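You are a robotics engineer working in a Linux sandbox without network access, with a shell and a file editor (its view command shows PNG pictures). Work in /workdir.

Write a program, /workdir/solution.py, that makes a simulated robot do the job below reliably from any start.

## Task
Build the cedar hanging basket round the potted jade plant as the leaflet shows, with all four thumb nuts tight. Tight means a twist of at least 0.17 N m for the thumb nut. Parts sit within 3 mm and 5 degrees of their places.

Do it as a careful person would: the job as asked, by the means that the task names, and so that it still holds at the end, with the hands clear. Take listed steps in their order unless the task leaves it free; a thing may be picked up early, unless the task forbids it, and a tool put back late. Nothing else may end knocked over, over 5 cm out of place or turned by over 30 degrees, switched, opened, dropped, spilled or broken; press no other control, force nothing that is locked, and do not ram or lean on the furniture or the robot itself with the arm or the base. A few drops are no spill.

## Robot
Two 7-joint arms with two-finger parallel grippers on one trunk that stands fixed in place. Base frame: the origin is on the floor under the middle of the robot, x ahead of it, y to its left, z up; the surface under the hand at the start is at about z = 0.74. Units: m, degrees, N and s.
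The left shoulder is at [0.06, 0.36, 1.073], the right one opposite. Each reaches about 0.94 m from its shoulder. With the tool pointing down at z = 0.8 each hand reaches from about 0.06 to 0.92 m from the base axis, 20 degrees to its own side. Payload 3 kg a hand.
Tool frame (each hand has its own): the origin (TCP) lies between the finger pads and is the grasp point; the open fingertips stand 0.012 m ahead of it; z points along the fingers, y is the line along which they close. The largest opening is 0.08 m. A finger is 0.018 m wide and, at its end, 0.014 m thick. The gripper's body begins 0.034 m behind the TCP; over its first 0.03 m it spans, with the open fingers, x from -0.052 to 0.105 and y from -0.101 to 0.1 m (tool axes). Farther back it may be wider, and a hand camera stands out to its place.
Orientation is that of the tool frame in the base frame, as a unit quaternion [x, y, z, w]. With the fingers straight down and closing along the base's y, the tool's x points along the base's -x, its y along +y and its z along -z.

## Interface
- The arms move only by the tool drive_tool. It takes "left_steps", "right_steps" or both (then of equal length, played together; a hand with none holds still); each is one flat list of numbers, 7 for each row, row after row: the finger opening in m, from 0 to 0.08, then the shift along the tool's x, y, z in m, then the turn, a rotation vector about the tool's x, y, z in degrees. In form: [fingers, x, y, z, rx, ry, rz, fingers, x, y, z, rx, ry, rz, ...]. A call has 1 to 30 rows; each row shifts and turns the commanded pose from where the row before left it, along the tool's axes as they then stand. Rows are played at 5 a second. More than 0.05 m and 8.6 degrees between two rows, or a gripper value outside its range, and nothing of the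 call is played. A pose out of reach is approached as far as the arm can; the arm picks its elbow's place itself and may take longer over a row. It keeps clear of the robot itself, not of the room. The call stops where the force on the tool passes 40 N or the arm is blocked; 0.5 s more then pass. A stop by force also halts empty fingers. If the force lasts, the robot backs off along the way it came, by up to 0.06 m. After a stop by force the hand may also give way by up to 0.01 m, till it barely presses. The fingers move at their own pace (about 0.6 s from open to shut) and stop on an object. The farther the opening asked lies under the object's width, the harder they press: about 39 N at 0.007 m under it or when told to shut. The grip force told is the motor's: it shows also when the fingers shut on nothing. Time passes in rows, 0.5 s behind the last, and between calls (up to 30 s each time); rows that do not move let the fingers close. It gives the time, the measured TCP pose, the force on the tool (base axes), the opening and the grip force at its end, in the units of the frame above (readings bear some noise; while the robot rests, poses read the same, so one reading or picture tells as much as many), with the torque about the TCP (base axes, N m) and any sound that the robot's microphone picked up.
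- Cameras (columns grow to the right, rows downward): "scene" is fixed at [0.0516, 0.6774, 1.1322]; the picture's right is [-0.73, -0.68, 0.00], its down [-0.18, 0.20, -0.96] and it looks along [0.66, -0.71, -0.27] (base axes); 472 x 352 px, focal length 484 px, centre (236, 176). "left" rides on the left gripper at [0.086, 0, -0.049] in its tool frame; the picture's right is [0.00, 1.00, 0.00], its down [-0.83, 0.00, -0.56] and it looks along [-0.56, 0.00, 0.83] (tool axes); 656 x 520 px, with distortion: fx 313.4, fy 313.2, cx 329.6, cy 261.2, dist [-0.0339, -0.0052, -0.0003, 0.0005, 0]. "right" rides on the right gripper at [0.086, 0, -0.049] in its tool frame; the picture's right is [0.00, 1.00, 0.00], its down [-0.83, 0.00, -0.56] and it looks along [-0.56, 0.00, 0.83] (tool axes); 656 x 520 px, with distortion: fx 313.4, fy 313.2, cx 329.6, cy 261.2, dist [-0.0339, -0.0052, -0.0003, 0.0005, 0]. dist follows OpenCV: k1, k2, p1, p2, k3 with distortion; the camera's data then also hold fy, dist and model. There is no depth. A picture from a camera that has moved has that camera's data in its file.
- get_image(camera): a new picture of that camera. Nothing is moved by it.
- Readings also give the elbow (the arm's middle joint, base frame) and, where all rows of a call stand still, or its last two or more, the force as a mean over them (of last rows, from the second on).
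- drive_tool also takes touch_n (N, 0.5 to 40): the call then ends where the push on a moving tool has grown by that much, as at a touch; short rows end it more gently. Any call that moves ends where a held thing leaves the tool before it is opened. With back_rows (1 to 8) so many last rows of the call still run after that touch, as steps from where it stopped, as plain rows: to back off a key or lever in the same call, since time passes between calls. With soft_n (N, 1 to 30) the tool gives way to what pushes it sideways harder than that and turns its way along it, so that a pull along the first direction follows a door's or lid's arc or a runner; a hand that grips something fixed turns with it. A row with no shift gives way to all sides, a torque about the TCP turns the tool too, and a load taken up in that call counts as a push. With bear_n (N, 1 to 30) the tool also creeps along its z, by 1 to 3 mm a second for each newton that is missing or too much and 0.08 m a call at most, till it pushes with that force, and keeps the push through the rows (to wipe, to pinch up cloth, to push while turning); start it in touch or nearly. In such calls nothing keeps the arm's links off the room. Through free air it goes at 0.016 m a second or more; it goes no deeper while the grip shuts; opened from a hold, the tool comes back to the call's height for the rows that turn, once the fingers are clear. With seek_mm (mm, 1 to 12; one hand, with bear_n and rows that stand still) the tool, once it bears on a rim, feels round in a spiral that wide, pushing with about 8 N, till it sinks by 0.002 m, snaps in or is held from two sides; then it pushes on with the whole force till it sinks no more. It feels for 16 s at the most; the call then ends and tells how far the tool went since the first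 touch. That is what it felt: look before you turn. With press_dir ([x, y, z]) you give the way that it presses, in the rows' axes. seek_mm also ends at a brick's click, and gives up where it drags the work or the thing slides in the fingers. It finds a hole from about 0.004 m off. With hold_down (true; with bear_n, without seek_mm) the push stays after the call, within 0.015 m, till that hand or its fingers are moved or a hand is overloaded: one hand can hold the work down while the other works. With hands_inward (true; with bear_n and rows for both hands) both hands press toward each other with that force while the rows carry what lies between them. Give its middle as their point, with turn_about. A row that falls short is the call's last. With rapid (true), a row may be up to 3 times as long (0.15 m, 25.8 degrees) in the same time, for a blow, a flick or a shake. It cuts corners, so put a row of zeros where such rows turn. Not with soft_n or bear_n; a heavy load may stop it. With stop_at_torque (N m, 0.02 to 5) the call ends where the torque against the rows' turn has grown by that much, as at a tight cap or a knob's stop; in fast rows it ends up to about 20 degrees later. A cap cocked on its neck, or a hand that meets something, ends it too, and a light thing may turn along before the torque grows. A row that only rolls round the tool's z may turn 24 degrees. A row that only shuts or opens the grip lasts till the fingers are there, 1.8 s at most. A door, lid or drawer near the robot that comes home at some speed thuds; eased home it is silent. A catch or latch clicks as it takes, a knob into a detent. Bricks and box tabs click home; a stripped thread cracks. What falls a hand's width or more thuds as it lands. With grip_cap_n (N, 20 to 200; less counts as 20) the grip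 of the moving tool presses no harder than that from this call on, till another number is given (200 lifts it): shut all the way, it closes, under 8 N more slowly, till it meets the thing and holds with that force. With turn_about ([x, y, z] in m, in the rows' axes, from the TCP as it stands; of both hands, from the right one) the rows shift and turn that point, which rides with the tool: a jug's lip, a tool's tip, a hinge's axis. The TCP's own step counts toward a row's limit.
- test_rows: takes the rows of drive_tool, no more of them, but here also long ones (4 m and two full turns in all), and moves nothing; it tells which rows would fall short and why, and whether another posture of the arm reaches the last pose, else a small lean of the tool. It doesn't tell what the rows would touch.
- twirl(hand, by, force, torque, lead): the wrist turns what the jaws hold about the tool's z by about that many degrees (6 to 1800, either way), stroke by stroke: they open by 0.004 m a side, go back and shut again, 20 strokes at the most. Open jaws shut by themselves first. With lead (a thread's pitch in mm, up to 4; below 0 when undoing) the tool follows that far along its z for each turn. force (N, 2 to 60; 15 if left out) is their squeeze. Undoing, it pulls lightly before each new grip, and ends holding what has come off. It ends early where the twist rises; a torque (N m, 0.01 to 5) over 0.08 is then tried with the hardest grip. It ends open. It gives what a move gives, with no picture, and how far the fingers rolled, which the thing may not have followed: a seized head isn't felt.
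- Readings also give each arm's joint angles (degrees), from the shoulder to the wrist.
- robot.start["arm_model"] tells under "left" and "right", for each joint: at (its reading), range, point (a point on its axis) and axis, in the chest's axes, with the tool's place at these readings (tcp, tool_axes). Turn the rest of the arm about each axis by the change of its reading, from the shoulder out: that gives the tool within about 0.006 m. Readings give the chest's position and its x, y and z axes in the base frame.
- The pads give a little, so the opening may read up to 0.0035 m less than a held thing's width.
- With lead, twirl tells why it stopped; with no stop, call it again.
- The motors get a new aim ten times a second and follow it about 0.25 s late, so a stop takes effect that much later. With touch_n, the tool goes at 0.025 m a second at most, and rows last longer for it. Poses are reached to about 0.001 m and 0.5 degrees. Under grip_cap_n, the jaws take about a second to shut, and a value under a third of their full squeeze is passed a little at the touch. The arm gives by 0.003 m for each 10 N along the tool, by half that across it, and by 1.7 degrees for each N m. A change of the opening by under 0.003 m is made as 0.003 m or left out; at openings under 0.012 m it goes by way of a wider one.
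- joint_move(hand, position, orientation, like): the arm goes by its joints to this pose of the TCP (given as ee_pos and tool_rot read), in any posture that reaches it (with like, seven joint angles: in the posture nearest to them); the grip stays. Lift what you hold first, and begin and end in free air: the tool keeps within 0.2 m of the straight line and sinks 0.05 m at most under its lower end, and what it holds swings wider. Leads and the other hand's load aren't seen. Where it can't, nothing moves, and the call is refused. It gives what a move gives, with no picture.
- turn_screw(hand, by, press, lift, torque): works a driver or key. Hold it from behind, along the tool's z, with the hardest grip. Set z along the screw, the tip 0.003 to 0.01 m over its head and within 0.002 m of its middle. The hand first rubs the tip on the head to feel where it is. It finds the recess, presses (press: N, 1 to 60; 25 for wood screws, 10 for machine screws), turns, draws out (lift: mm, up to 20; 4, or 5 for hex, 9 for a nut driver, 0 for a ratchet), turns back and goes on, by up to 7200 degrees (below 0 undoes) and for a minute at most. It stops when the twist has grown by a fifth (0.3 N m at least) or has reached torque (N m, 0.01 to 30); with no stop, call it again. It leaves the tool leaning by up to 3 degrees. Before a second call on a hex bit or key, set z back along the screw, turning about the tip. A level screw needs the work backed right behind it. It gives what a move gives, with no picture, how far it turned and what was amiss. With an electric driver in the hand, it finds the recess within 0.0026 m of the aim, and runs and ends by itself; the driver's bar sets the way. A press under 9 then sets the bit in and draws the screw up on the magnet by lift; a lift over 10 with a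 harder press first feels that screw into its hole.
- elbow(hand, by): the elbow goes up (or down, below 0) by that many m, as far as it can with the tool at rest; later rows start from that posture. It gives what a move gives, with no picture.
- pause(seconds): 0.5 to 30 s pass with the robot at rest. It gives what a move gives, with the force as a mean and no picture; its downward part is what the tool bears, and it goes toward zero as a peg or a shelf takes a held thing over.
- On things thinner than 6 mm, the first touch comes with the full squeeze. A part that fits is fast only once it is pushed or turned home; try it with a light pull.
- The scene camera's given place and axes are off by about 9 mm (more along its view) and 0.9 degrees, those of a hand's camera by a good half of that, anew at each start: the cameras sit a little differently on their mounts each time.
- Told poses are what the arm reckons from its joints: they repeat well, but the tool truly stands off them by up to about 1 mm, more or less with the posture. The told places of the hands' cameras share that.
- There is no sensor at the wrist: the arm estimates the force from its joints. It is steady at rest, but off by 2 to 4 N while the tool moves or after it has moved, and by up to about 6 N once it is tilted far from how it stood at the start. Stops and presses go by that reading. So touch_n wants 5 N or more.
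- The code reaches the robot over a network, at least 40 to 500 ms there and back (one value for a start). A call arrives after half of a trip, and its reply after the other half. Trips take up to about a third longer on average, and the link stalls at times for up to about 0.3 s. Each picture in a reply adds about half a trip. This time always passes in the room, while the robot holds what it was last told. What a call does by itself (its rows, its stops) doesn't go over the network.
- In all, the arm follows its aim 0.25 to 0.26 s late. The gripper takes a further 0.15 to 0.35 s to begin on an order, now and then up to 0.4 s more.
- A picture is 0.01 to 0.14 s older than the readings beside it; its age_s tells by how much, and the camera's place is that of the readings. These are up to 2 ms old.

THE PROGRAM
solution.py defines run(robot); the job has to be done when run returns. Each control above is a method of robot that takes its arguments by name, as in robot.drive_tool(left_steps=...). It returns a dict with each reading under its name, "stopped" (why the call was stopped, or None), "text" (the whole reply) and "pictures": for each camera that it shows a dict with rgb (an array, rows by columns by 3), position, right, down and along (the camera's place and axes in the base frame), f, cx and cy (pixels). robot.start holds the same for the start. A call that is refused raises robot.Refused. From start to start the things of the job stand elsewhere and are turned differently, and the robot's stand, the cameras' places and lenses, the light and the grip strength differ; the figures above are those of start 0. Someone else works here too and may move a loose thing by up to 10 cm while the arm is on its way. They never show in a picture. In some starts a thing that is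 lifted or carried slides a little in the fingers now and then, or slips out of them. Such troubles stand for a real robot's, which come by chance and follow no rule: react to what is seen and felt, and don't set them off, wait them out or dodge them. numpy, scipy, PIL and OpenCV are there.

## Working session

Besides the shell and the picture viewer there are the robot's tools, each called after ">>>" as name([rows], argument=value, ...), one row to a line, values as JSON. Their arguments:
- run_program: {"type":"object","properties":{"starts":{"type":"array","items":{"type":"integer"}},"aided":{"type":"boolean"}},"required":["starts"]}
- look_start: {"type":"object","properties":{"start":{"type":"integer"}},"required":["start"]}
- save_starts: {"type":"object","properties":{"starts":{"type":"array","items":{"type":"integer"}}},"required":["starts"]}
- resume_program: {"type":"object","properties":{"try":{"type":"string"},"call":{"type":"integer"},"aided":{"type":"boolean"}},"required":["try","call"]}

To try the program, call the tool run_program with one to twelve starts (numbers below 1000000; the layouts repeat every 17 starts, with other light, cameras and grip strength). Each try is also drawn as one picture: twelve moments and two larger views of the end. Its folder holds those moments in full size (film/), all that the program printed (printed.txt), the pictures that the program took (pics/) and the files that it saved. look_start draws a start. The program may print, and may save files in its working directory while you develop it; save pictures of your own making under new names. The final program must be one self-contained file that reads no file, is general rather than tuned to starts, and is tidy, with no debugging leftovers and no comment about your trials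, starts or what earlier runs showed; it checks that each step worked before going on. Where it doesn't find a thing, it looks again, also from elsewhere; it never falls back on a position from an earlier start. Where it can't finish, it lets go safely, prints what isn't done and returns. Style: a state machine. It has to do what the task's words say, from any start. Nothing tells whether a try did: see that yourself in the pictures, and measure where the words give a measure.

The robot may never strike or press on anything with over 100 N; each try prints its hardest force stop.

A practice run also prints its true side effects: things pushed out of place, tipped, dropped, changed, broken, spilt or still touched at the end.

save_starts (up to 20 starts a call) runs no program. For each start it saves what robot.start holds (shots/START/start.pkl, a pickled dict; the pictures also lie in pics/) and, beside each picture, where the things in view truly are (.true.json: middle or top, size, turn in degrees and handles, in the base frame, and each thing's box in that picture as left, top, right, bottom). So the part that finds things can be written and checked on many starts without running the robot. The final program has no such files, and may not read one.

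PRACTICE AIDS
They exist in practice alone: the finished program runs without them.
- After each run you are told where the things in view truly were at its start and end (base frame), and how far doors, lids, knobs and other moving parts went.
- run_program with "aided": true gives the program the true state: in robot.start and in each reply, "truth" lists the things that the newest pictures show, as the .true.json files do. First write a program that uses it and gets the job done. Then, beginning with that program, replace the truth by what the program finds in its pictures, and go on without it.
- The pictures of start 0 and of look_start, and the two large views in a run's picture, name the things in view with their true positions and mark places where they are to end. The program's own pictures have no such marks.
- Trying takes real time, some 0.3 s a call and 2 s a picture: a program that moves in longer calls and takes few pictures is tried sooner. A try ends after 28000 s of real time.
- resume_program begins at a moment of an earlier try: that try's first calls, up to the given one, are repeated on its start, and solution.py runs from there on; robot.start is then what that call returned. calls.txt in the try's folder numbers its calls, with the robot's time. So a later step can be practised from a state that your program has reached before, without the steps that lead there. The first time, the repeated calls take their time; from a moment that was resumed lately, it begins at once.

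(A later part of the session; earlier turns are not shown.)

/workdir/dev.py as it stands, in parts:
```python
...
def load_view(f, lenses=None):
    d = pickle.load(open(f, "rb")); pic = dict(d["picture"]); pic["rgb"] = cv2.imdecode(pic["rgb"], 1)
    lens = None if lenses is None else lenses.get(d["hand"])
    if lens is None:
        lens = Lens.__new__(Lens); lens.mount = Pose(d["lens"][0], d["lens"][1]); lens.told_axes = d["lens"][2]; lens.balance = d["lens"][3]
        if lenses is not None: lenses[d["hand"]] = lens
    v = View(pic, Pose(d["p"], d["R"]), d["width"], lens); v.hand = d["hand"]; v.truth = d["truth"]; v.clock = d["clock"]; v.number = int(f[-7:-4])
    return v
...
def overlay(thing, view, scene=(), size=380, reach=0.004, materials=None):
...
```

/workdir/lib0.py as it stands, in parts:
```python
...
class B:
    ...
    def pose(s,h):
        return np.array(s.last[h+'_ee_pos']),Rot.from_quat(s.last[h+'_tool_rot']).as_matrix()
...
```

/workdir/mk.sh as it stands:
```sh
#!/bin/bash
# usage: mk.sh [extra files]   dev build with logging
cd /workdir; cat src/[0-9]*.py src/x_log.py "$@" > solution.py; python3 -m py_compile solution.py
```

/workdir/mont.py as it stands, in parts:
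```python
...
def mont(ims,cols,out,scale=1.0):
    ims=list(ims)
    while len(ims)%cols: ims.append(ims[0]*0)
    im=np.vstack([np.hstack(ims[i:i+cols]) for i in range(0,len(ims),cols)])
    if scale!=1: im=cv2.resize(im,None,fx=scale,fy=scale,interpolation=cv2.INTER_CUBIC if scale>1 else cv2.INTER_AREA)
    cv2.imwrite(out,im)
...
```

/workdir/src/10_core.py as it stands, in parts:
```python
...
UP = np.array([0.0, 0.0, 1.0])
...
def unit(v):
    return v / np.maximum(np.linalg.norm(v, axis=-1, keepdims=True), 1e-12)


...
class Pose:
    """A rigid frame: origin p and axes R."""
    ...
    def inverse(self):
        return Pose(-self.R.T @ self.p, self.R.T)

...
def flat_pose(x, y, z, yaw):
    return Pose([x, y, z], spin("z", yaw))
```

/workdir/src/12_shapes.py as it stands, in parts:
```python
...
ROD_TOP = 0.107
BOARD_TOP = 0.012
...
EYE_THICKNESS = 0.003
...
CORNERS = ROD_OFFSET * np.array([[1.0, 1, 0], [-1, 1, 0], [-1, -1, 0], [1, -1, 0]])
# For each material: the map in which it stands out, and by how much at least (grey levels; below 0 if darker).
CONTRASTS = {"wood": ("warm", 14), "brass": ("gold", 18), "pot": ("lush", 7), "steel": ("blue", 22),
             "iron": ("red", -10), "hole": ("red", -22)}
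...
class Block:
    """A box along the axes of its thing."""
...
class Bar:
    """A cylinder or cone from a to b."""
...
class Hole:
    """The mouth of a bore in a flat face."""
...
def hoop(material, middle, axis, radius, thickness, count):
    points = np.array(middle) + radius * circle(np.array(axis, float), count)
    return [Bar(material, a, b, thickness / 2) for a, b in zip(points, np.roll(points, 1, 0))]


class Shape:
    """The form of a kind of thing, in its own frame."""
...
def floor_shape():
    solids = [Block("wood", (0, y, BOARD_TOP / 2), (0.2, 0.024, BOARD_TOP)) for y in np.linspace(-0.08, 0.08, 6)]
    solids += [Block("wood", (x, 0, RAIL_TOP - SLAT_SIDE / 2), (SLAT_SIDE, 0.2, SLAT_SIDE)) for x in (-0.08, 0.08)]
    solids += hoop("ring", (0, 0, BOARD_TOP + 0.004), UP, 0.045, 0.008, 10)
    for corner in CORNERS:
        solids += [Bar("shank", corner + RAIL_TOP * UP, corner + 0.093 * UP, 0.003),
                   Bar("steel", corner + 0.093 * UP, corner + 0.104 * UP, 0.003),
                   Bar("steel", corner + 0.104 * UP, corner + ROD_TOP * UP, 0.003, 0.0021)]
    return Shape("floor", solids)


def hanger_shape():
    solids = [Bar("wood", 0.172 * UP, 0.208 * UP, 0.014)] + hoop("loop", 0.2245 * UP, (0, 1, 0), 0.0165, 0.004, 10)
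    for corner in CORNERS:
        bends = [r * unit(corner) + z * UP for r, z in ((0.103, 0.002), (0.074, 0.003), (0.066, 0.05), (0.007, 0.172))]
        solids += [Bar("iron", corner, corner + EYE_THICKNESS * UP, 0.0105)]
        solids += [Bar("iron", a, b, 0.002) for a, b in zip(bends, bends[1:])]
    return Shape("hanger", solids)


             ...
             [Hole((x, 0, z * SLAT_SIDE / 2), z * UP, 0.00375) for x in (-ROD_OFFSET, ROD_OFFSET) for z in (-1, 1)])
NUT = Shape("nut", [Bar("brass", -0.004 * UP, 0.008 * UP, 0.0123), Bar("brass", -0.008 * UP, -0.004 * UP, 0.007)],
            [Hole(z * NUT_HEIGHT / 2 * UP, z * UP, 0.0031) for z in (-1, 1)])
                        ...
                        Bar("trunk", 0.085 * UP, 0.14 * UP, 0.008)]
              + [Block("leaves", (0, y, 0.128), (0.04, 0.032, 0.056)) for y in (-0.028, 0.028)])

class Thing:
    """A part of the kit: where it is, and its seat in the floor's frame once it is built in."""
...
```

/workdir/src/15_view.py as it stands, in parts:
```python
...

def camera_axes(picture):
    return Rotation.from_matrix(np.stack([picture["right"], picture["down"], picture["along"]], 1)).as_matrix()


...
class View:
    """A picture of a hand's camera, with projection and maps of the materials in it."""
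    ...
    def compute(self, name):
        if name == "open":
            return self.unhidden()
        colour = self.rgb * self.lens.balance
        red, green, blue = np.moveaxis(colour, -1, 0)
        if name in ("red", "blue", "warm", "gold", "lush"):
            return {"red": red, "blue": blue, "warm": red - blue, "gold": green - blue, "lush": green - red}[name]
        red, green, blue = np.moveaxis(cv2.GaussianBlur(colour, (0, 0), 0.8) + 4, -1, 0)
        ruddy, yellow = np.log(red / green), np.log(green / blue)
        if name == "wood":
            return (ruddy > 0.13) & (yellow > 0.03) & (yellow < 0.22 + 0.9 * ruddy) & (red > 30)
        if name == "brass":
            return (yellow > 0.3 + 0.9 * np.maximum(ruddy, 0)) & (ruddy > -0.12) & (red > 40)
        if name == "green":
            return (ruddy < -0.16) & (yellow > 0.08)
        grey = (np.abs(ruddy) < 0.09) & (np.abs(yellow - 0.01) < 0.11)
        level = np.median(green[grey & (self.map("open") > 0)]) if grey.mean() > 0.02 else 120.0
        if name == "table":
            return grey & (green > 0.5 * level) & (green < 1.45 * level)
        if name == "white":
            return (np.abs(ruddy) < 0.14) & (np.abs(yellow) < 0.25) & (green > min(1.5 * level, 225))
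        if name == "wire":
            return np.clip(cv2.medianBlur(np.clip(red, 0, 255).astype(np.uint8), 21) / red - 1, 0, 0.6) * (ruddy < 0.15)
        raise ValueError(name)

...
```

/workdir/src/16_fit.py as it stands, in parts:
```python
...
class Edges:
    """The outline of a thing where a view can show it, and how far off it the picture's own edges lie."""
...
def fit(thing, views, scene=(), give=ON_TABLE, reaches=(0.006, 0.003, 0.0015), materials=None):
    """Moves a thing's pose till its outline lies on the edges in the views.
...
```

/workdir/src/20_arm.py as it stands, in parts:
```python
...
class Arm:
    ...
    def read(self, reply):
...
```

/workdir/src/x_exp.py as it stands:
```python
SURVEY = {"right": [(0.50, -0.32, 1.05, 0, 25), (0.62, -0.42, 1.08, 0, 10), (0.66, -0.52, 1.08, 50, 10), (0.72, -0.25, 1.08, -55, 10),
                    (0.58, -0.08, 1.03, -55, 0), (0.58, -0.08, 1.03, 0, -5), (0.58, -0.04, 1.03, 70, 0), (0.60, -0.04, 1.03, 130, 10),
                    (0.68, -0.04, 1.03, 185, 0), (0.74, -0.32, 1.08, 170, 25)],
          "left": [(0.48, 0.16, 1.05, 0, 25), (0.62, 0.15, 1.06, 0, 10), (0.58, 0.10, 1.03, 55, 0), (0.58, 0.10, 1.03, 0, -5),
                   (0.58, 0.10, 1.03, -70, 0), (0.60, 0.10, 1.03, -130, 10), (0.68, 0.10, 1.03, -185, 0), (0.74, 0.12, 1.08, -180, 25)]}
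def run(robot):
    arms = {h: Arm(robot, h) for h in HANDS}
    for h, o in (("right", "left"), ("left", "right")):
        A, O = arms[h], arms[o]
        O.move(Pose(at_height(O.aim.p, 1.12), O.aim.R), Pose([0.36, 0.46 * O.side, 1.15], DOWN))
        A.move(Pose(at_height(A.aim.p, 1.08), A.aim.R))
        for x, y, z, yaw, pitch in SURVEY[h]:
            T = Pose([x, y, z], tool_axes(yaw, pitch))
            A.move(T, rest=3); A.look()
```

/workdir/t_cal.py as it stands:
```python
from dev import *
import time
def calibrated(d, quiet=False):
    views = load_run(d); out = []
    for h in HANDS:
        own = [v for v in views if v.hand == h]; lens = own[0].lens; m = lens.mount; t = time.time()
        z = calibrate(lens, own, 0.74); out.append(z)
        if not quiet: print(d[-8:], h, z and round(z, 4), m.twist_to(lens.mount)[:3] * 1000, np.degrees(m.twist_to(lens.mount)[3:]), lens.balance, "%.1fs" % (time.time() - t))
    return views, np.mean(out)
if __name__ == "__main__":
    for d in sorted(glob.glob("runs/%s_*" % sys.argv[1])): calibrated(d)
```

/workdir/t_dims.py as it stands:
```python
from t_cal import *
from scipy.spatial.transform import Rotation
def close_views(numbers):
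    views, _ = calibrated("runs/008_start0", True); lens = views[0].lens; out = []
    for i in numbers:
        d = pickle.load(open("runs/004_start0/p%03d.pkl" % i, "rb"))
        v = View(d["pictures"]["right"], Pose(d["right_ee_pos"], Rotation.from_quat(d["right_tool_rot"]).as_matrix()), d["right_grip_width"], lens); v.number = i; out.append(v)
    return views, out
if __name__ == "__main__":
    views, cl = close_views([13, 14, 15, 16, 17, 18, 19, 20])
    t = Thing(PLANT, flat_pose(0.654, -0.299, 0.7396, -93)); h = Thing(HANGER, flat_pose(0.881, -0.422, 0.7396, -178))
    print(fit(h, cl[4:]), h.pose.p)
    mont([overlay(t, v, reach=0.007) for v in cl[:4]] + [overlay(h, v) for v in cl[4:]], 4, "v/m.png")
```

View /workdir/v/m.png

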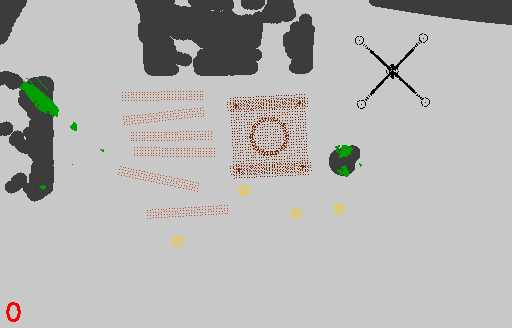

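```bash
cd /workdir && python3 - <<'EOF'
s=open('t_dims.py').read()
s=s.replace('''v = View(d["pictures"]["right"], Pose(d["right_ee_pos"], Rotation.from_quat(d["right_tool_rot"]).as_matrix()), d["right_grip_width"], lens)''','''pic = d["pictures"]["right"]; told = load_view("runs/008_start0/v001.pkl").lens.mount
        v = View(pic, Pose(pic["position"], camera_axes(pic)) @ told.inverse(), 0.08, lens)''')
open('t_dims.py','w').write(s)
EOF
python3 t_dims.py
```

```text
(np.float64(0.7186742118027486), 1237) [ 0.8808 -0.4221  0.7396]
```

View /workdir/v/m.png

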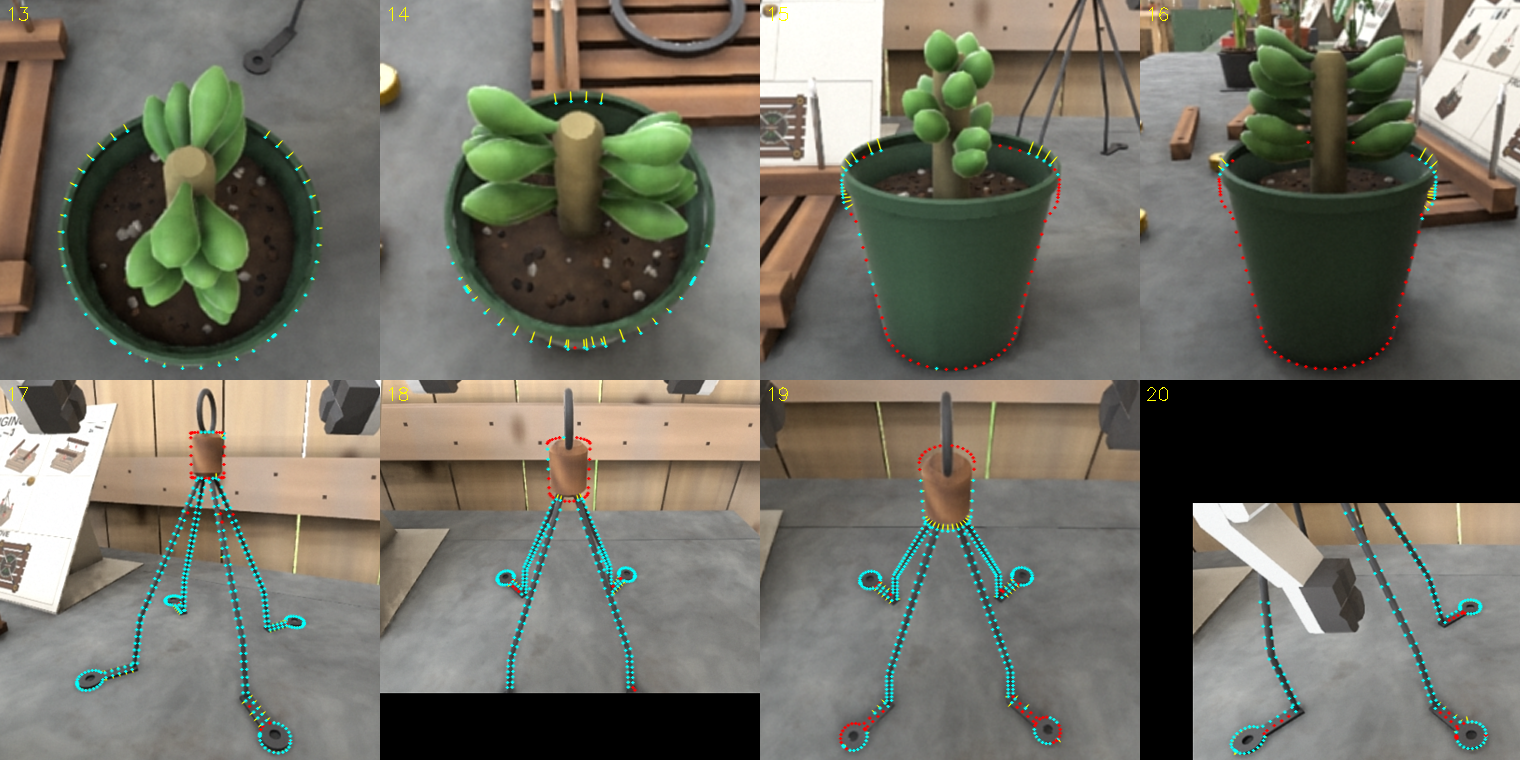

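```bash
cd /workdir && sed -i 's/"pot": ("lush", 7)/"pot": ("red", -12)/' src/12_shapes.py && sed -i 's/if name in ("red", "blue", "warm", "gold", "lush"):/if name in ("red", "blue", "warm", "gold"):/; s/, "lush": green - red}/}/' src/15_view.py && cat > t_dims2.py <<'EOF'
from t_dims import *
def tune(make, p, pose, views, scene=(), mats=None, steps=(0.001, 0.0005, 0.00025)):
    p = dict(p); t = Thing(make(**p), pose); fit(t, views, scene)
    def cost(p):
        t.shape = make(**p); s = np.concatenate([(lambda e: e.shift / np.maximum(0.8, 0.0008 * e.scale))(Edges(t, v, scene, 0.003, mats)) for v in views])
        s = s[np.isfinite(s)]; return np.mean(s ** 2 / (1 + s ** 2))
    for st in steps:
        best = cost(p)
        for k in p:
            for d in (st, -st):
                for _ in range(6):
                    q = dict(p); q[k] += d; c = cost(q)
                    if c >= best: break
                    best, p = c, q
        t.shape = make(**p); sh = fit(t, views, scene, reaches=(0.002, 0.0015))
    print({k: round(v * 1000, 2) for k, v in p.items()}, "cost %.3f" % best, sh, t.pose.p); return t
views, cl = close_views(range(1, 21)); C = lambda *n: [cl[i - 1] for i in n]
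def pot(r0, r1, r2, z1, z2):
    return Shape("plant", [Bar("pot", 0 * UP, z1 * UP, r0, r1), Bar("pot", z1 * UP, z2 * UP, r2), Bar("trunk", z2 * UP, 0.14 * UP, 0.008)] + [Block("leaves", (0, y, 0.122), (0.04, 0.036, 0.064)) for y in (-0.028, 0.028)])
p = tune(pot, dict(r0=.035, r1=.047, r2=.05, z1=.077, z2=.085), flat_pose(0.654, -0.299, 0.7396, -93), C(13, 14, 15, 16) + views[:4])
def hang(re, te, r1, z1, r2, z2, r3, h0, h1, rh, w):
    solids = [Bar("wood", h0 * UP, h1 * UP, rh)] + hoop("loop", 0.2245 * UP, (0, 1, 0), 0.0165, 0.004, 10)
    for corner in CORNERS:
        bends = [r * unit(corner) + z * UP for r, z in ((r1, z1), (r2, z2), (r3, 0.172))]
        solids += [Bar("iron", corner, corner + te * UP, re), Bar("tab", 0.103 * unit(corner) + 0.0015 * UP, bends[0], 0.005)] + [Bar("iron", a, b, w) for a, b in zip(bends, bends[1:])]
    return Shape("hanger", solids)
h = tune(hang, dict(re=.0105, te=.003, r1=.074, z1=.003, r2=.066, z2=.05, r3=.007, h0=.172, h1=.208, rh=.014, w=.002), flat_pose(0.881, -0.422, 0.7396, -178), C(17, 18, 19, 20))
def flo(bw, bt, rt, bl, rl, rw, top, ch, rr, rtip):
    solids = [Block("wood", (0, y, bt / 2), (bl, bw, bt)) for y in np.linspace(-0.08, 0.08, 6)] + [Block("wood", (x, 0, (rt + bt) / 2), (rw, rl, rt - bt)) for x in (-0.08, 0.08)]
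    solids += hoop("ring", (0, 0, bt + 0.004), UP, 0.045, 0.008, 10)
    for c in CORNERS: solids += [Bar("shank", c + rt * UP, c + 0.093 * UP, 0.003), Bar("steel", c + 0.093 * UP, c + (top - ch) * UP, rr), Bar("steel", c + (top - ch) * UP, c + top * UP, rr, rtip)]
    return Shape("floor", solids)
f = tune(flo, dict(bw=.024, bt=.012, rt=.032, bl=.2, rl=.2, rw=.02, top=.107, ch=.003, rr=.003, rtip=.0021), flat_pose(0.718, -0.114, 0.7396, 3), C(1, 3, 9, 10, 12) + views[2:6])
def nut(r, z0, z1, rc, rh): return Shape("nut", [Bar("brass", z0 * UP, z1 * UP, r), Bar("brass", -0.008 * UP, z0 * UP, rc)], [Hole(0.008 * UP, UP, rh)])
n = tune(nut, dict(r=.0123, z0=-.004, z1=.008, rc=.007, rh=.0031), flat_pose(0.525, -0.182, 0.7476, 0), C(12, 9, 10) + views[2:6])
mont([overlay(p, v) for v in C(14, 16)] + [overlay(n, v) for v in C(12)] + [overlay(h, v) for v in C(19)] + [overlay(f, v) for v in C(9, 10, 1) + views[3:4]], 4, "v/m.png")
EOF
python3 t_dims2.py
```

```text
{'r0': 35.25, 'r1': 46.25, 'r2': 49.0, 'z1': 82.75, 'z2': 83.25} cost 0.375 (np.float64(0.5573440643863179), 497) [ 0.6547 -0.2996  0.7396]
{'re': 10.5, 'te': 3.25, 'r1': 75.0, 'z1': 3.5, 'r2': 66.0, 'z2': 49.25, 'r3': 7.0, 'h0': 171.25, 'h1': 207.5, 'rh': 13.0, 'w': 1.75} cost 0.169 (np.float64(0.8026666666666666), 1125) [ 0.8808 -0.4222  0.7396]
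{'bw': 24.0, 'bt': 11.75, 'rt': 32.0, 'bl': 199.0, 'rl': 199.75, 'rw': 19.5, 'top': 107.75, 'ch': 6.0, 'rr': 3.25, 'rtip': 2.1} cost 0.233 (np.float64(0.7295159759569756), 3161) [ 0.7176 -0.1144  0.7396]
{'r': 12.3, 'z0': -3.75, 'z1': 6.5, 'rc': 7.0, 'rh': 3.1} cost 0.198 (np.float64(0.8091872791519434), 283) [ 0.5243 -0.1821  0.7476]<string>:173: RuntimeWarning: invalid value encountered in divide
```

View /workdir/v/m.png

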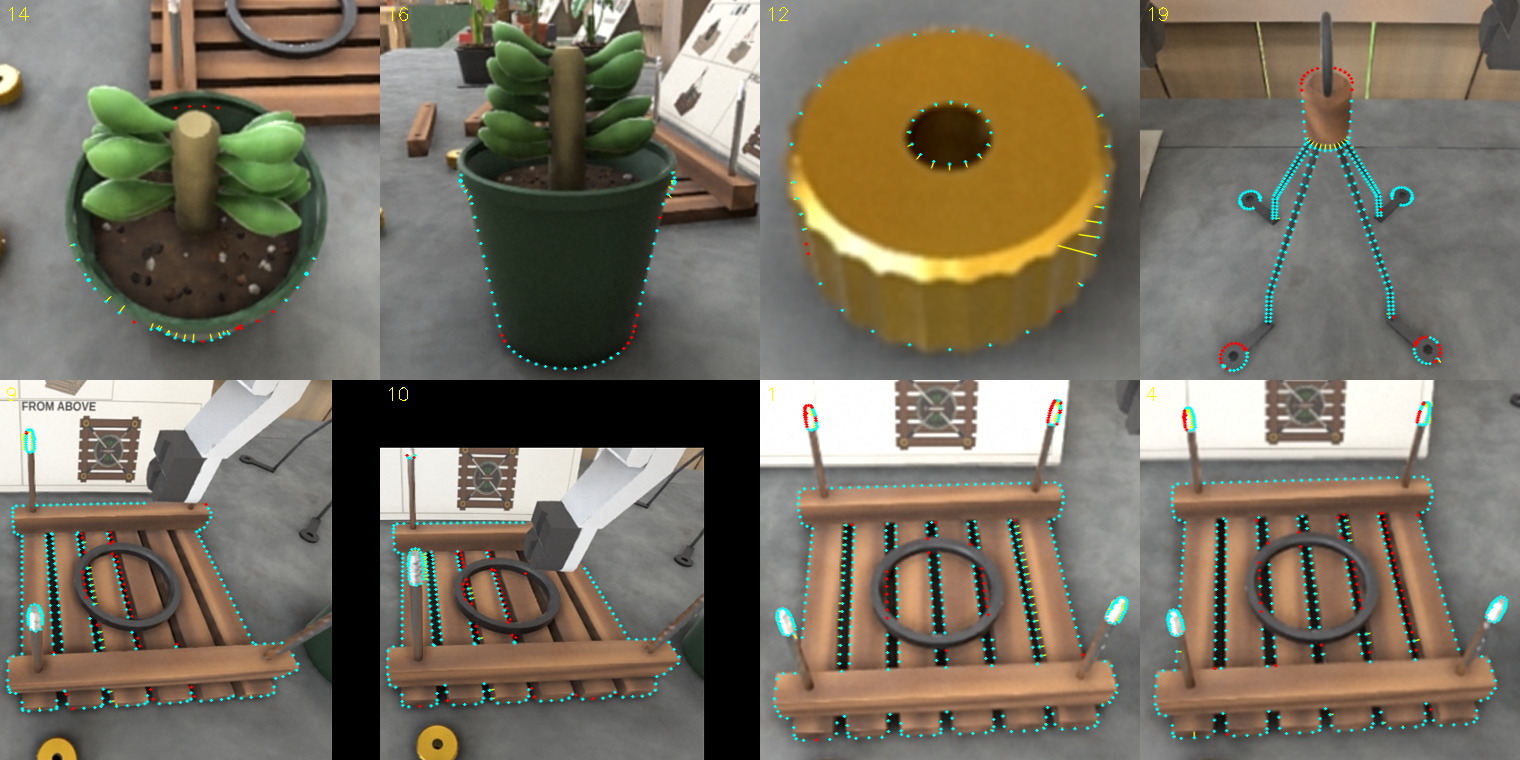

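```bash
cd /workdir && python3 - <<'EOF'
s=open('src/15_view.py').read()
s=s.replace('''        if name in ("red", "blue", "warm", "gold"):
            return {"red": red, "blue": blue, "warm": red - blue, "gold": green - blue}[name]
''','''        if name in BLENDS:
            return colour @ np.float32(BLENDS[name])
''').replace('''        red, green, blue = np.moveaxis(colour, -1, 0)
''','')
s=s.replace('''def camera_axes(picture):''','''BLENDS = {"red": (1, 0, 0), "blue": (0, 0, 1), "warm": (1, 0, -1), "gold": (0, 1, -1), "lush": (-1.3, 1, 0)}


def camera_axes(picture):''')
open('src/15_view.py','w').write(s)
s=open('src/12_shapes.py').read()
s=s.replace('"pot": ("red", -12)','"pot": ("lush", 9)')
s=s.replace('''Bar("steel", corner + 0.093 * UP, corner + 0.104 * UP, 0.003),
                   Bar("steel", corner + 0.104 * UP, corner + ROD_TOP * UP, 0.003, 0.0021)]''','''Bar("steel", corner + 0.093 * UP, corner + 0.102 * UP, 0.0031),
                   Bar("steel", corner + 0.102 * UP, corner + ROD_TOP * UP, 0.0031, 0.0022)]''')
s=s.replace('(0.2, 0.024, BOARD_TOP)','(0.199, 0.024, BOARD_TOP)')
s=s.replace('Bar("wood", 0.172 * UP, 0.208 * UP, 0.014)','Bar("wood", 0.172 * UP, 0.208 * UP, 0.013)')
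s=s.replace('''        bends = [r * unit(corner) + z * UP for r, z in ((0.103, 0.002), (0.074, 0.003), (0.066, 0.05), (0.007, 0.172))]
        solids += [Bar("iron", corner, corner + EYE_THICKNESS * UP, 0.0105)]
        solids += [Bar("iron", a, b, 0.002) for a, b in zip(bends, bends[1:])]''','''        bends = [r * unit(corner) + z * UP for r, z in ((0.102, 0.003), (0.075, 0.003), (0.066, 0.05), (0.007, 0.172))]
        solids += [Bar("iron", corner, corner + EYE_THICKNESS * UP, 0.0105), Bar("tab", bends[0], bends[1], 0.003)]
        solids += [Bar("iron", a, b, 0.0018) for a, b in zip(bends[1:], bends[2:])]''')
s=s.replace('''[Bar("brass", -0.004 * UP, 0.008 * UP, 0.0123), Bar("brass", -0.008 * UP, -0.004 * UP, 0.007)]''','''[Bar("brass", -0.004 * UP, 0.0065 * UP, 0.0123), Bar("brass", 0.0065 * UP, 0.008 * UP, 0.0123, 0.011),
                    Bar("brass", -0.008 * UP, -0.004 * UP, 0.007)]''')
s=s.replace('(0, y, 0.128), (0.04, 0.032, 0.056)','(0, y, 0.125), (0.036, 0.032, 0.062)')
open('src/12_shapes.py','w').write(s)
s=open('t_dims2.py').read()
open('t_dims3.py','w').write(s[:s.index("def hang")].replace("steps=(0.001, 0.0005, 0.00025)","steps=(0.0005, 0.00025)"))
EOF
python3 t_dims3.py; ./mk.sh src/x_exp.py
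```

```text
{'r0': 36.0, 'r1': 45.75, 'r2': 49.75, 'z1': 77.25, 'z2': 84.75} cost 0.454 (np.float64(0.4194214876033058), 484) [ 0.6545 -0.299   0.7396]
```

>>> run_program(starts=[35,36,37,38,39,40,41,42,49], aided=true)

```text
start 35: the program ran to its end; ended at 67 s after 40 calls; force stops 0; side effects: none; picture: runs/014_start35/film.png
truly, at the start (base frame, m): basket floor middle [0.721, -0.157, 0.793], turned -85.0 degrees; cedar slat middle [0.463, 0.208, 0.75], turned 103.0 degrees; cedar slat middle [0.653, 0.098, 0.75], turned 95.0 degrees; cedar slat middle [0.457, -0.036, 0.75], turned 95.0 degrees; cedar slat middle [0.712, 0.136, 0.75], turned -86.0 degrees; cedar slat middle [0.759, 0.108, 0.75], turned 91.0 degrees; cedar slat middle [0.83, 0.168, 0.75], turned -89.0 degrees; potted jade plant middle [0.572, -0.443, 0.818], turned -15.0 degrees; basket hanger middle [0.852, -0.456, 0.862], turned -38.0 degrees; thumb nut middle [0.536, -0.237, 0.748], turned 29.0 degrees; thumb nut middle [0.559, 0.052, 0.748], turned -101.0 degrees; thumb nut middle [0.54, -0.117, 0.748], turned 115.0 degrees; thumb nut middle [0.561, -0.064, 0.748], turned 5.0 degrees; young elephant ear middle [0.59, 0.461, 0.872], turned 0.0 degrees; young money tree middle [0.705, 0.46, 0.856], turned 0.0 degrees; nursery pack middle [0.705, 0.47, 0.777], turned -90.0 degrees
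truly, at the end (base frame, m): basket floor middle [0.721, -0.157, 0.793], turned -85.0 degrees; cedar slat middle [0.463, 0.208, 0.75], turned 103.0 degrees; cedar slat middle [0.653, 0.098, 0.75], turned 95.0 degrees; cedar slat middle [0.457, -0.036, 0.75], turned 95.0 degrees; cedar slat middle [0.712, 0.136, 0.75], turned -86.0 degrees; cedar slat middle [0.759, 0.108, 0.75], turned 91.0 degrees; cedar slat middle [0.83, 0.168, 0.75], turned -89.0 degrees; potted jade plant middle [0.572, -0.443, 0.818], turned -15.0 degrees; basket hanger middle [0.852, -0.456, 0.862], turned -38.0 degrees; thumb nut middle [0.536, -0.237, 0.748], turned 29.0 degrees; thumb nut middle [0.559, 0.052, 0.748], turned -101.0 degrees; thumb nut middle [0.54, -0.117, 0.748], turned 115.0 degrees; thumb nut middle [0.561, -0.064, 0.748], turned 5.0 degrees; leaflet middle [0.983, 0.017, 0.873], turned -95.0 degrees

start 36: the program ran to its end; ended at 60 s after 40 calls; force stops 0; side effects: none; picture: runs/014_start36/film.png
truly, at the start (base frame, m): basket floor middle [0.75, -0.13, 0.793], turned -90.0 degrees; cedar slat middle [0.402, 0.013, 0.75], turned 8.0 degrees; cedar slat middle [0.617, 0.137, 0.75], turned -86.0 degrees; cedar slat middle [0.682, 0.102, 0.75], turned -95.0 degrees; cedar slat middle [0.731, 0.135, 0.75], turned -88.0 degrees; cedar slat middle [0.784, 0.122, 0.75], turned -97.0 degrees; cedar slat middle [0.839, 0.143, 0.75], turned -92.0 degrees; potted jade plant middle [0.606, -0.461, 0.818], turned -125.0 degrees; basket hanger middle [0.894, -0.456, 0.862], turned 18.0 degrees; thumb nut middle [0.597, -0.062, 0.748], turned -79.0 degrees; thumb nut middle [0.74, -0.343, 0.748], turned -21.0 degrees; thumb nut middle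 [0.622, 0.002, 0.748], turned -3.0 degrees; thumb nut middle [0.77, -0.281, 0.748], turned 43.0 degrees; young money tree middle [0.705, 0.46, 0.856], turned 0.0 degrees; nursery pack middle [0.705, 0.47, 0.777], turned -90.0 degrees; young monstera middle [0.819, 0.461, 0.861], turned 0.0 degrees
truly, at the end (base frame, m): basket floor middle [0.75, -0.13, 0.793], turned -90.0 degrees; cedar slat middle [0.402, 0.013, 0.75], turned 8.0 degrees; cedar slat middle [0.617, 0.137, 0.75], turned -86.0 degrees; cedar slat middle [0.682, 0.102, 0.75], turned -95.0 degrees; cedar slat middle [0.731, 0.135, 0.75], turned -88.0 degrees; cedar slat middle [0.784, 0.122, 0.75], turned -97.0 degrees; cedar slat middle [0.839, 0.143, 0.75], turned -92.0 degrees; potted jade plant middle [0.606, -0.461, 0.818], turned -125.0 degrees; basket hanger middle [0.894, -0.456, 0.862], turned 18.0 degrees; thumb nut middle [0.597, -0.062, 0.748], turned -79.0 degrees; thumb nut middle [0.74, -0.343, 0.748], turned -21.0 degrees; thumb nut middle [0.622, 0.002, 0.748], turned -3.0 degrees; thumb nut middle [0.77, -0.281, 0.748], turned 43.0 degrees; leaflet middle [0.981, -0.046, 0.873], turned -92.0 degrees

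start 37: the program ran to its end; ended at 59 s after 40 calls; force stops 0; side effects: none; picture: runs/014_start37/film.png
truly, at the start (base frame, m): basket floor middle [0.706, -0.125, 0.793], turned -96.0 degrees; cedar slat middle [0.478, 0.128, 0.75], turned 157.0 degrees; cedar slat middle [0.629, 0.177, 0.75], turned -94.0 degrees; cedar slat middle [0.688, 0.117, 0.75], turned -90.0 degrees; cedar slat middle [0.75, 0.132, 0.75], turned -91.0 degrees; cedar slat middle [0.793, 0.105, 0.75], turned 89.0 degrees; cedar slat middle [0.835, 0.127, 0.75], turned -89.0 degrees; potted jade plant middle [0.485, -0.338, 0.818], turned -8.0 degrees; basket hanger middle [0.776, -0.48, 0.862], turned -179.0 degrees; thumb nut middle [0.524, -0.087, 0.748], turned 22.0 degrees; thumb nut middle [0.791, -0.271, 0.748], turned -96.0 degrees; thumb nut middle [0.829, -0.349, 0.748], turned 143.0 degrees; thumb nut middle [0.522, -0.205, 0.748], turned 18.0 degrees; young elephant ear middle [0.59, 0.461, 0.872], turned 0.0 degrees
truly, at the end (base frame, m): basket floor middle [0.706, -0.125, 0.793], turned -96.0 degrees; cedar slat middle [0.478, 0.128, 0.75], turned 157.0 degrees; cedar slat middle [0.629, 0.177, 0.75], turned -94.0 degrees; cedar slat middle [0.688, 0.117, 0.75], turned -90.0 degrees; cedar slat middle [0.75, 0.132, 0.75], turned -91.0 degrees; cedar slat middle [0.793, 0.105, 0.75], turned 89.0 degrees; cedar slat middle [0.835, 0.127, 0.75], turned -89.0 degrees; potted jade plant middle [0.485, -0.338, 0.818], turned -8.0 degrees; basket hanger middle [0.776, -0.48, 0.862], turned -179.0 degrees; thumb nut middle [0.524, -0.087, 0.748], turned 22.0 degrees; thumb nut middle [0.791, -0.271, 0.748], turned -96.0 degrees; thumb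 nut middle [0.829, -0.349, 0.748], turned 143.0 degrees; thumb nut middle [0.522, -0.205, 0.748], turned 18.0 degrees; leaflet middle [0.977, -0.064, 0.873], turned -86.0 degrees

start 38: the program ran to its end; ended at 73 s after 40 calls; force stops 0; side effects: none; picture: runs/014_start38/film.png
truly, at the start (base frame, m): basket floor middle [0.721, -0.159, 0.793], turned -89.0 degrees; cedar slat middle [0.391, 0.066, 0.75], turned -92.0 degrees; cedar slat middle [0.511, 0.12, 0.75], turned 110.0 degrees; cedar slat middle [0.609, 0.091, 0.75], turned 89.0 degrees; cedar slat middle [0.715, 0.173, 0.75], turned -85.0 degrees; cedar slat middle [0.78, 0.155, 0.75], turned -82.0 degrees; cedar slat middle [0.835, 0.127, 0.75], turned -89.0 degrees; potted jade plant middle [0.596, -0.378, 0.818], turned 115.0 degrees; basket hanger middle [0.891, -0.41, 0.862], turned 166.0 degrees; thumb nut middle [0.583, -0.279, 0.748], turned 96.0 degrees; thumb nut middle [0.583, -0.196, 0.748], turned -65.0 degrees; thumb nut middle [0.495, -0.067, 0.748], turned 133.0 degrees; thumb nut middle [0.551, -0.031, 0.748], turned -62.0 degrees; young elephant ear middle [0.59, 0.461, 0.872], turned 0.0 degrees; young money tree middle [0.705, 0.46, 0.856], turned 0.0 degrees; nursery pack middle [0.705, 0.47, 0.777], turned -90.0 degrees
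truly, at the end (base frame, m): basket floor middle [0.721, -0.159, 0.793], turned -89.0 degrees; cedar slat middle [0.391, 0.066, 0.75], turned -92.0 degrees; cedar slat middle [0.511, 0.12, 0.75], turned 110.0 degrees; cedar slat middle [0.609, 0.091, 0.75], turned 89.0 degrees; cedar slat middle [0.715, 0.173, 0.75], turned -85.0 degrees; cedar slat middle [0.78, 0.155, 0.75], turned -82.0 degrees; cedar slat middle [0.835, 0.127, 0.75], turned -89.0 degrees; potted jade plant middle [0.596, -0.378, 0.818], turned 115.0 degrees; basket hanger middle [0.891, -0.41, 0.862], turned 166.0 degrees; thumb nut middle [0.583, -0.279, 0.748], turned 96.0 degrees; thumb nut middle [0.583, -0.196, 0.748], turned -65.0 degrees; thumb nut middle [0.495, -0.067, 0.748], turned 133.0 degrees; thumb nut middle [0.551, -0.031, 0.748], turned -62.0 degrees; leaflet middle [0.98, -0.003, 0.873], turned -88.0 degrees

start 39: the program ran to its end; ended at 62 s after 40 calls; force stops 0; side effects: none; picture: runs/014_start39/film.png
truly, at the start (base frame, m): basket floor middle [0.71, -0.127, 0.793], turned -93.0 degrees; cedar slat middle [0.419, 0.006, 0.75], turned 47.0 degrees; cedar slat middle [0.567, 0.11, 0.75], turned -113.0 degrees; cedar slat middle [0.69, 0.106, 0.75], turned -92.0 degrees; cedar slat middle [0.731, 0.135, 0.75], turned -88.0 degrees; cedar slat middle [0.783, 0.174, 0.75], turned -83.0 degrees; cedar slat middle [0.837, 0.135, 0.75], turned -89.0 degrees; potted jade plant middle [0.579, -0.317, 0.818], turned -100.0 degrees; basket hanger middle [0.709, -0.502, 0.862], turned -88.0 degrees; thumb nut middle [0.542, -0.149, 0.748], turned -171.0 degrees; thumb nut middle [0.449, -0.112, 0.748], turned -143.0 degrees; thumb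 nut middle [0.692, -0.315, 0.748], turned -162.0 degrees; thumb nut middle [0.574, -0.212, 0.748], turned 18.0 degrees; young elephant ear middle [0.59, 0.461, 0.872], turned 0.0 degrees; young money tree middle [0.705, 0.46, 0.856], turned 0.0 degrees; nursery pack middle [0.705, 0.47, 0.777], turned -90.0 degrees
truly, at the end (base frame, m): basket floor middle [0.71, -0.127, 0.793], turned -93.0 degrees; cedar slat middle [0.419, 0.006, 0.75], turned 47.0 degrees; cedar slat middle [0.567, 0.11, 0.75], turned -113.0 degrees; cedar slat middle [0.69, 0.106, 0.75], turned -92.0 degrees; cedar slat middle [0.731, 0.135, 0.75], turned -88.0 degrees; cedar slat middle [0.783, 0.174, 0.75], turned -83.0 degrees; cedar slat middle [0.837, 0.135, 0.75], turned -89.0 degrees; potted jade plant middle [0.579, -0.317, 0.818], turned -100.0 degrees; basket hanger middle [0.709, -0.502, 0.862], turned -88.0 degrees; thumb nut middle [0.542, -0.149, 0.748], turned -171.0 degrees; thumb nut middle [0.449, -0.112, 0.748], turned -143.0 degrees; thumb nut middle [0.692, -0.315, 0.748], turned -162.0 degrees; thumb nut middle [0.574, -0.212, 0.748], turned 18.0 degrees; leaflet middle [0.983, -0.109, 0.873], turned -91.0 degrees

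start 40: the program ran to its end; ended at 61 s after 40 calls; force stops 0; side effects: none; picture: runs/014_start40/film.png
truly, at the start (base frame, m): basket floor middle [0.731, -0.135, 0.793], turned -90.0 degrees; cedar slat middle [0.44, 0.128, 0.75], turned 143.0 degrees; cedar slat middle [0.589, 0.128, 0.75], turned -85.0 degrees; cedar slat middle [0.706, 0.218, 0.75], turned 87.0 degrees; cedar slat middle [0.545, -0.152, 0.75], turned 83.0 degrees; cedar slat middle [0.771, 0.085, 0.75], turned -81.0 degrees; cedar slat middle [0.837, 0.162, 0.75], turned -86.0 degrees; potted jade plant middle [0.46, -0.352, 0.818], turned -180.0 degrees; basket hanger middle [0.78, -0.478, 0.862], turned 66.0 degrees; thumb nut middle [0.648, 0.223, 0.748], turned 88.0 degrees; thumb nut middle [0.759, -0.27, 0.748], turned 161.0 degrees; thumb nut middle [0.828, -0.311, 0.748], turned -52.0 degrees; thumb nut middle [0.663, -0.285, 0.748], turned -113.0 degrees; young elephant ear middle [0.59, 0.461, 0.872], turned 0.0 degrees; young money tree middle [0.705, 0.46, 0.856], turned 0.0 degrees; nursery pack middle [0.705, 0.47, 0.777], turned -90.0 degrees
truly, at the end (base frame, m): basket floor middle [0.731, -0.135, 0.793], turned -90.0 degrees; cedar slat middle [0.44, 0.128, 0.75], turned 143.0 degrees; cedar slat middle [0.589, 0.128, 0.75], turned -85.0 degrees; cedar slat middle [0.706, 0.218, 0.75], turned 87.0 degrees; cedar slat middle [0.545, -0.152, 0.75], turned 83.0 degrees; cedar slat middle [0.771, 0.085, 0.75], turned -81.0 degrees; cedar slat middle [0.837, 0.162, 0.75], turned -86.0 degrees; potted jade plant middle [0.46, -0.352, 0.818], turned -180.0 degrees; basket hanger middle [0.78, -0.478, 0.862], turned 66.0 degrees;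 thumb nut middle [0.648, 0.223, 0.748], turned 88.0 degrees; thumb nut middle [0.759, -0.27, 0.748], turned 161.0 degrees; thumb nut middle [0.828, -0.311, 0.748], turned -52.0 degrees; thumb nut middle [0.663, -0.285, 0.748], turned -113.0 degrees; leaflet middle [0.975, -0.06, 0.873], turned -88.0 degrees

start 41: the program ran to its end; ended at 70 s after 40 calls; force stops 0; side effects: none; picture: runs/014_start41/film.png
truly, at the start (base frame, m): basket floor middle [0.729, -0.102, 0.793], turned -90.0 degrees; cedar slat middle [0.575, 0.135, 0.75], turned -88.0 degrees; cedar slat middle [0.624, 0.116, 0.75], turned -89.0 degrees; cedar slat middle [0.682, 0.151, 0.75], turned -91.0 degrees; cedar slat middle [0.733, 0.121, 0.75], turned -87.0 degrees; cedar slat middle [0.789, 0.129, 0.75], turned -88.0 degrees; cedar slat middle [0.841, 0.149, 0.75], turned -93.0 degrees; potted jade plant middle [0.625, -0.338, 0.818], turned 115.0 degrees; basket hanger middle [0.908, -0.423, 0.862], turned 98.0 degrees; thumb nut middle [0.529, 0.113, 0.748], turned -163.0 degrees; thumb nut middle [0.553, 0.004, 0.748], turned -102.0 degrees; thumb nut middle [0.584, -0.148, 0.748], turned 51.0 degrees; thumb nut middle [0.561, -0.204, 0.748], turned -88.0 degrees; young elephant ear middle [0.59, 0.461, 0.872], turned 0.0 degrees; young money tree middle [0.705, 0.46, 0.856], turned 0.0 degrees; nursery pack middle [0.705, 0.47, 0.777], turned -90.0 degrees
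truly, at the end (base frame, m): basket floor middle [0.729, -0.102, 0.793], turned -90.0 degrees; cedar slat middle [0.575, 0.135, 0.75], turned -88.0 degrees; cedar slat middle [0.624, 0.116, 0.75], turned -89.0 degrees; cedar slat middle [0.682, 0.151, 0.75], turned -91.0 degrees; cedar slat middle [0.733, 0.121, 0.75], turned -87.0 degrees; cedar slat middle [0.789, 0.129, 0.75], turned -88.0 degrees; cedar slat middle [0.841, 0.149, 0.75], turned -93.0 degrees; potted jade plant middle [0.625, -0.338, 0.818], turned 115.0 degrees; basket hanger middle [0.908, -0.423, 0.862], turned 98.0 degrees; thumb nut middle [0.529, 0.113, 0.748], turned -163.0 degrees; thumb nut middle [0.553, 0.004, 0.748], turned -102.0 degrees; thumb nut middle [0.584, -0.148, 0.748], turned 51.0 degrees; thumb nut middle [0.561, -0.204, 0.748], turned -88.0 degrees; leaflet middle [0.991, -0.045, 0.873], turned -92.0 degrees

start 42: the program ran to its end; ended at 65 s after 40 calls; force stops 0; side effects: none; picture: runs/014_start42/film.png
truly, at the start (base frame, m): basket floor middle [0.793, -0.178, 0.793], turned -88.0 degrees; cedar slat middle [0.767, -0.049, 0.75], turned -180.0 degrees; cedar slat middle [0.655, 0.196, 0.75], turned -92.0 degrees; cedar slat middle [0.519, -0.004, 0.75], turned -45.0 degrees; cedar slat middle [0.751, 0.105, 0.75], turned -82.0 degrees; cedar slat middle [0.834, 0.165, 0.75], turned 88.0 degrees; cedar slat middle [0.903, 0.092, 0.75], turned -87.0 degrees; potted jade plant middle [0.539, -0.402, 0.818], turned -114.0 degrees; basket hanger middle [0.807, -0.505, 0.862], turned 103.0 degrees; thumb nut middle [0.865, -0.36, 0.748], turned 56.0 degrees; thumb nut middle [0.633, -0.092, 0.748], turned -107.0 degrees;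 thumb nut middle [0.657, -0.268, 0.748], turned -59.0 degrees; thumb nut middle [0.625, -0.199, 0.748], turned 60.0 degrees; young elephant ear middle [0.64, 0.411, 0.872], turned 0.0 degrees; young money tree middle [0.755, 0.41, 0.856], turned 0.0 degrees; nursery pack middle [0.755, 0.42, 0.777], turned -90.0 degrees
truly, at the end (base frame, m): basket floor middle [0.793, -0.178, 0.793], turned -88.0 degrees; cedar slat middle [0.767, -0.049, 0.75], turned -180.0 degrees; cedar slat middle [0.655, 0.196, 0.75], turned -92.0 degrees; cedar slat middle [0.519, -0.004, 0.75], turned -45.0 degrees; cedar slat middle [0.751, 0.105, 0.75], turned -82.0 degrees; cedar slat middle [0.834, 0.165, 0.75], turned 88.0 degrees; cedar slat middle [0.903, 0.092, 0.75], turned -87.0 degrees; potted jade plant middle [0.539, -0.402, 0.818], turned -114.0 degrees; basket hanger middle [0.807, -0.505, 0.862], turned 103.0 degrees; thumb nut middle [0.865, -0.36, 0.748], turned 56.0 degrees; thumb nut middle [0.633, -0.092, 0.748], turned -107.0 degrees; thumb nut middle [0.657, -0.268, 0.748], turned -59.0 degrees; thumb nut middle [0.625, -0.199, 0.748], turned 60.0 degrees; young money tree middle [0.755, 0.41, 0.856], turned 0.0 degrees; young elephant ear middle [0.64, 0.411, 0.872], turned 0.0 degrees; young monstera middle [0.869, 0.412, 0.861], turned 0.0 degrees

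start 49: the program ran to its end; ended at 75 s after 40 calls; force stops 0; side effects: none; picture: runs/014_start49/film.png
truly, at the start (base frame, m): basket floor middle [0.8, -0.18, 0.793], turned -90.0 degrees; cedar slat middle [0.619, 0.099, 0.75], turned -98.0 degrees; cedar slat middle [0.711, 0.087, 0.75], turned -87.0 degrees; cedar slat middle [0.483, -0.029, 0.75], turned 136.0 degrees; cedar slat middle [0.772, 0.119, 0.75], turned -92.0 degrees; cedar slat middle [0.836, 0.089, 0.75], turned -95.0 degrees; cedar slat middle [0.886, 0.085, 0.75], turned -91.0 degrees; potted jade plant middle [0.521, -0.238, 0.818], turned -47.0 degrees; basket hanger middle [0.792, -0.499, 0.862], turned 103.0 degrees; thumb nut middle [0.642, -0.129, 0.748], turned 27.0 degrees; thumb nut middle [0.696, -0.345, 0.748], turned 121.0 degrees; thumb nut middle [0.597, -0.393, 0.748], turned 103.0 degrees; thumb nut middle [0.635, -0.253, 0.748], turned -3.0 degrees; young elephant ear middle [0.64, 0.411, 0.872], turned 0.0 degrees; young money tree middle [0.755, 0.41, 0.856], turned 0.0 degrees; nursery pack middle [0.755, 0.42, 0.777], turned -90.0 degrees
truly, at the end (base frame, m): basket floor middle [0.8, -0.18, 0.793], turned -90.0 degrees; cedar slat middle [0.619, 0.099, 0.75], turned -98.0 degrees; cedar slat middle [0.711, 0.087, 0.75], turned -87.0 degrees; cedar slat middle [0.483, -0.029, 0.75], turned 136.0 degrees; cedar slat middle [0.772, 0.119, 0.75], turned -92.0 degrees; cedar slat middle [0.836, 0.089, 0.75], turned -95.0 degrees; cedar slat middle [0.886, 0.085, 0.75], turned -91.0 degrees; potted jade plant middle [0.521, -0.238, 0.818], turned -47.0 degrees; basket hanger middle [0.792, -0.499, 0.862], turned 103.0 degrees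; thumb nut middle [0.642, -0.129, 0.748], turned 27.0 degrees; thumb nut middle [0.696, -0.345, 0.748], turned 121.0 degrees; thumb nut middle [0.597, -0.393, 0.748], turned 103.0 degrees; thumb nut middle [0.635, -0.253, 0.748], turned -3.0 degrees; young money tree middle [0.755, 0.41, 0.856], turned 0.0 degrees; leaflet middle [1.016, -0.07, 0.873], turned -91.0 degrees; young elephant ear middle [0.64, 0.411, 0.872], turned 0.0 degrees
```

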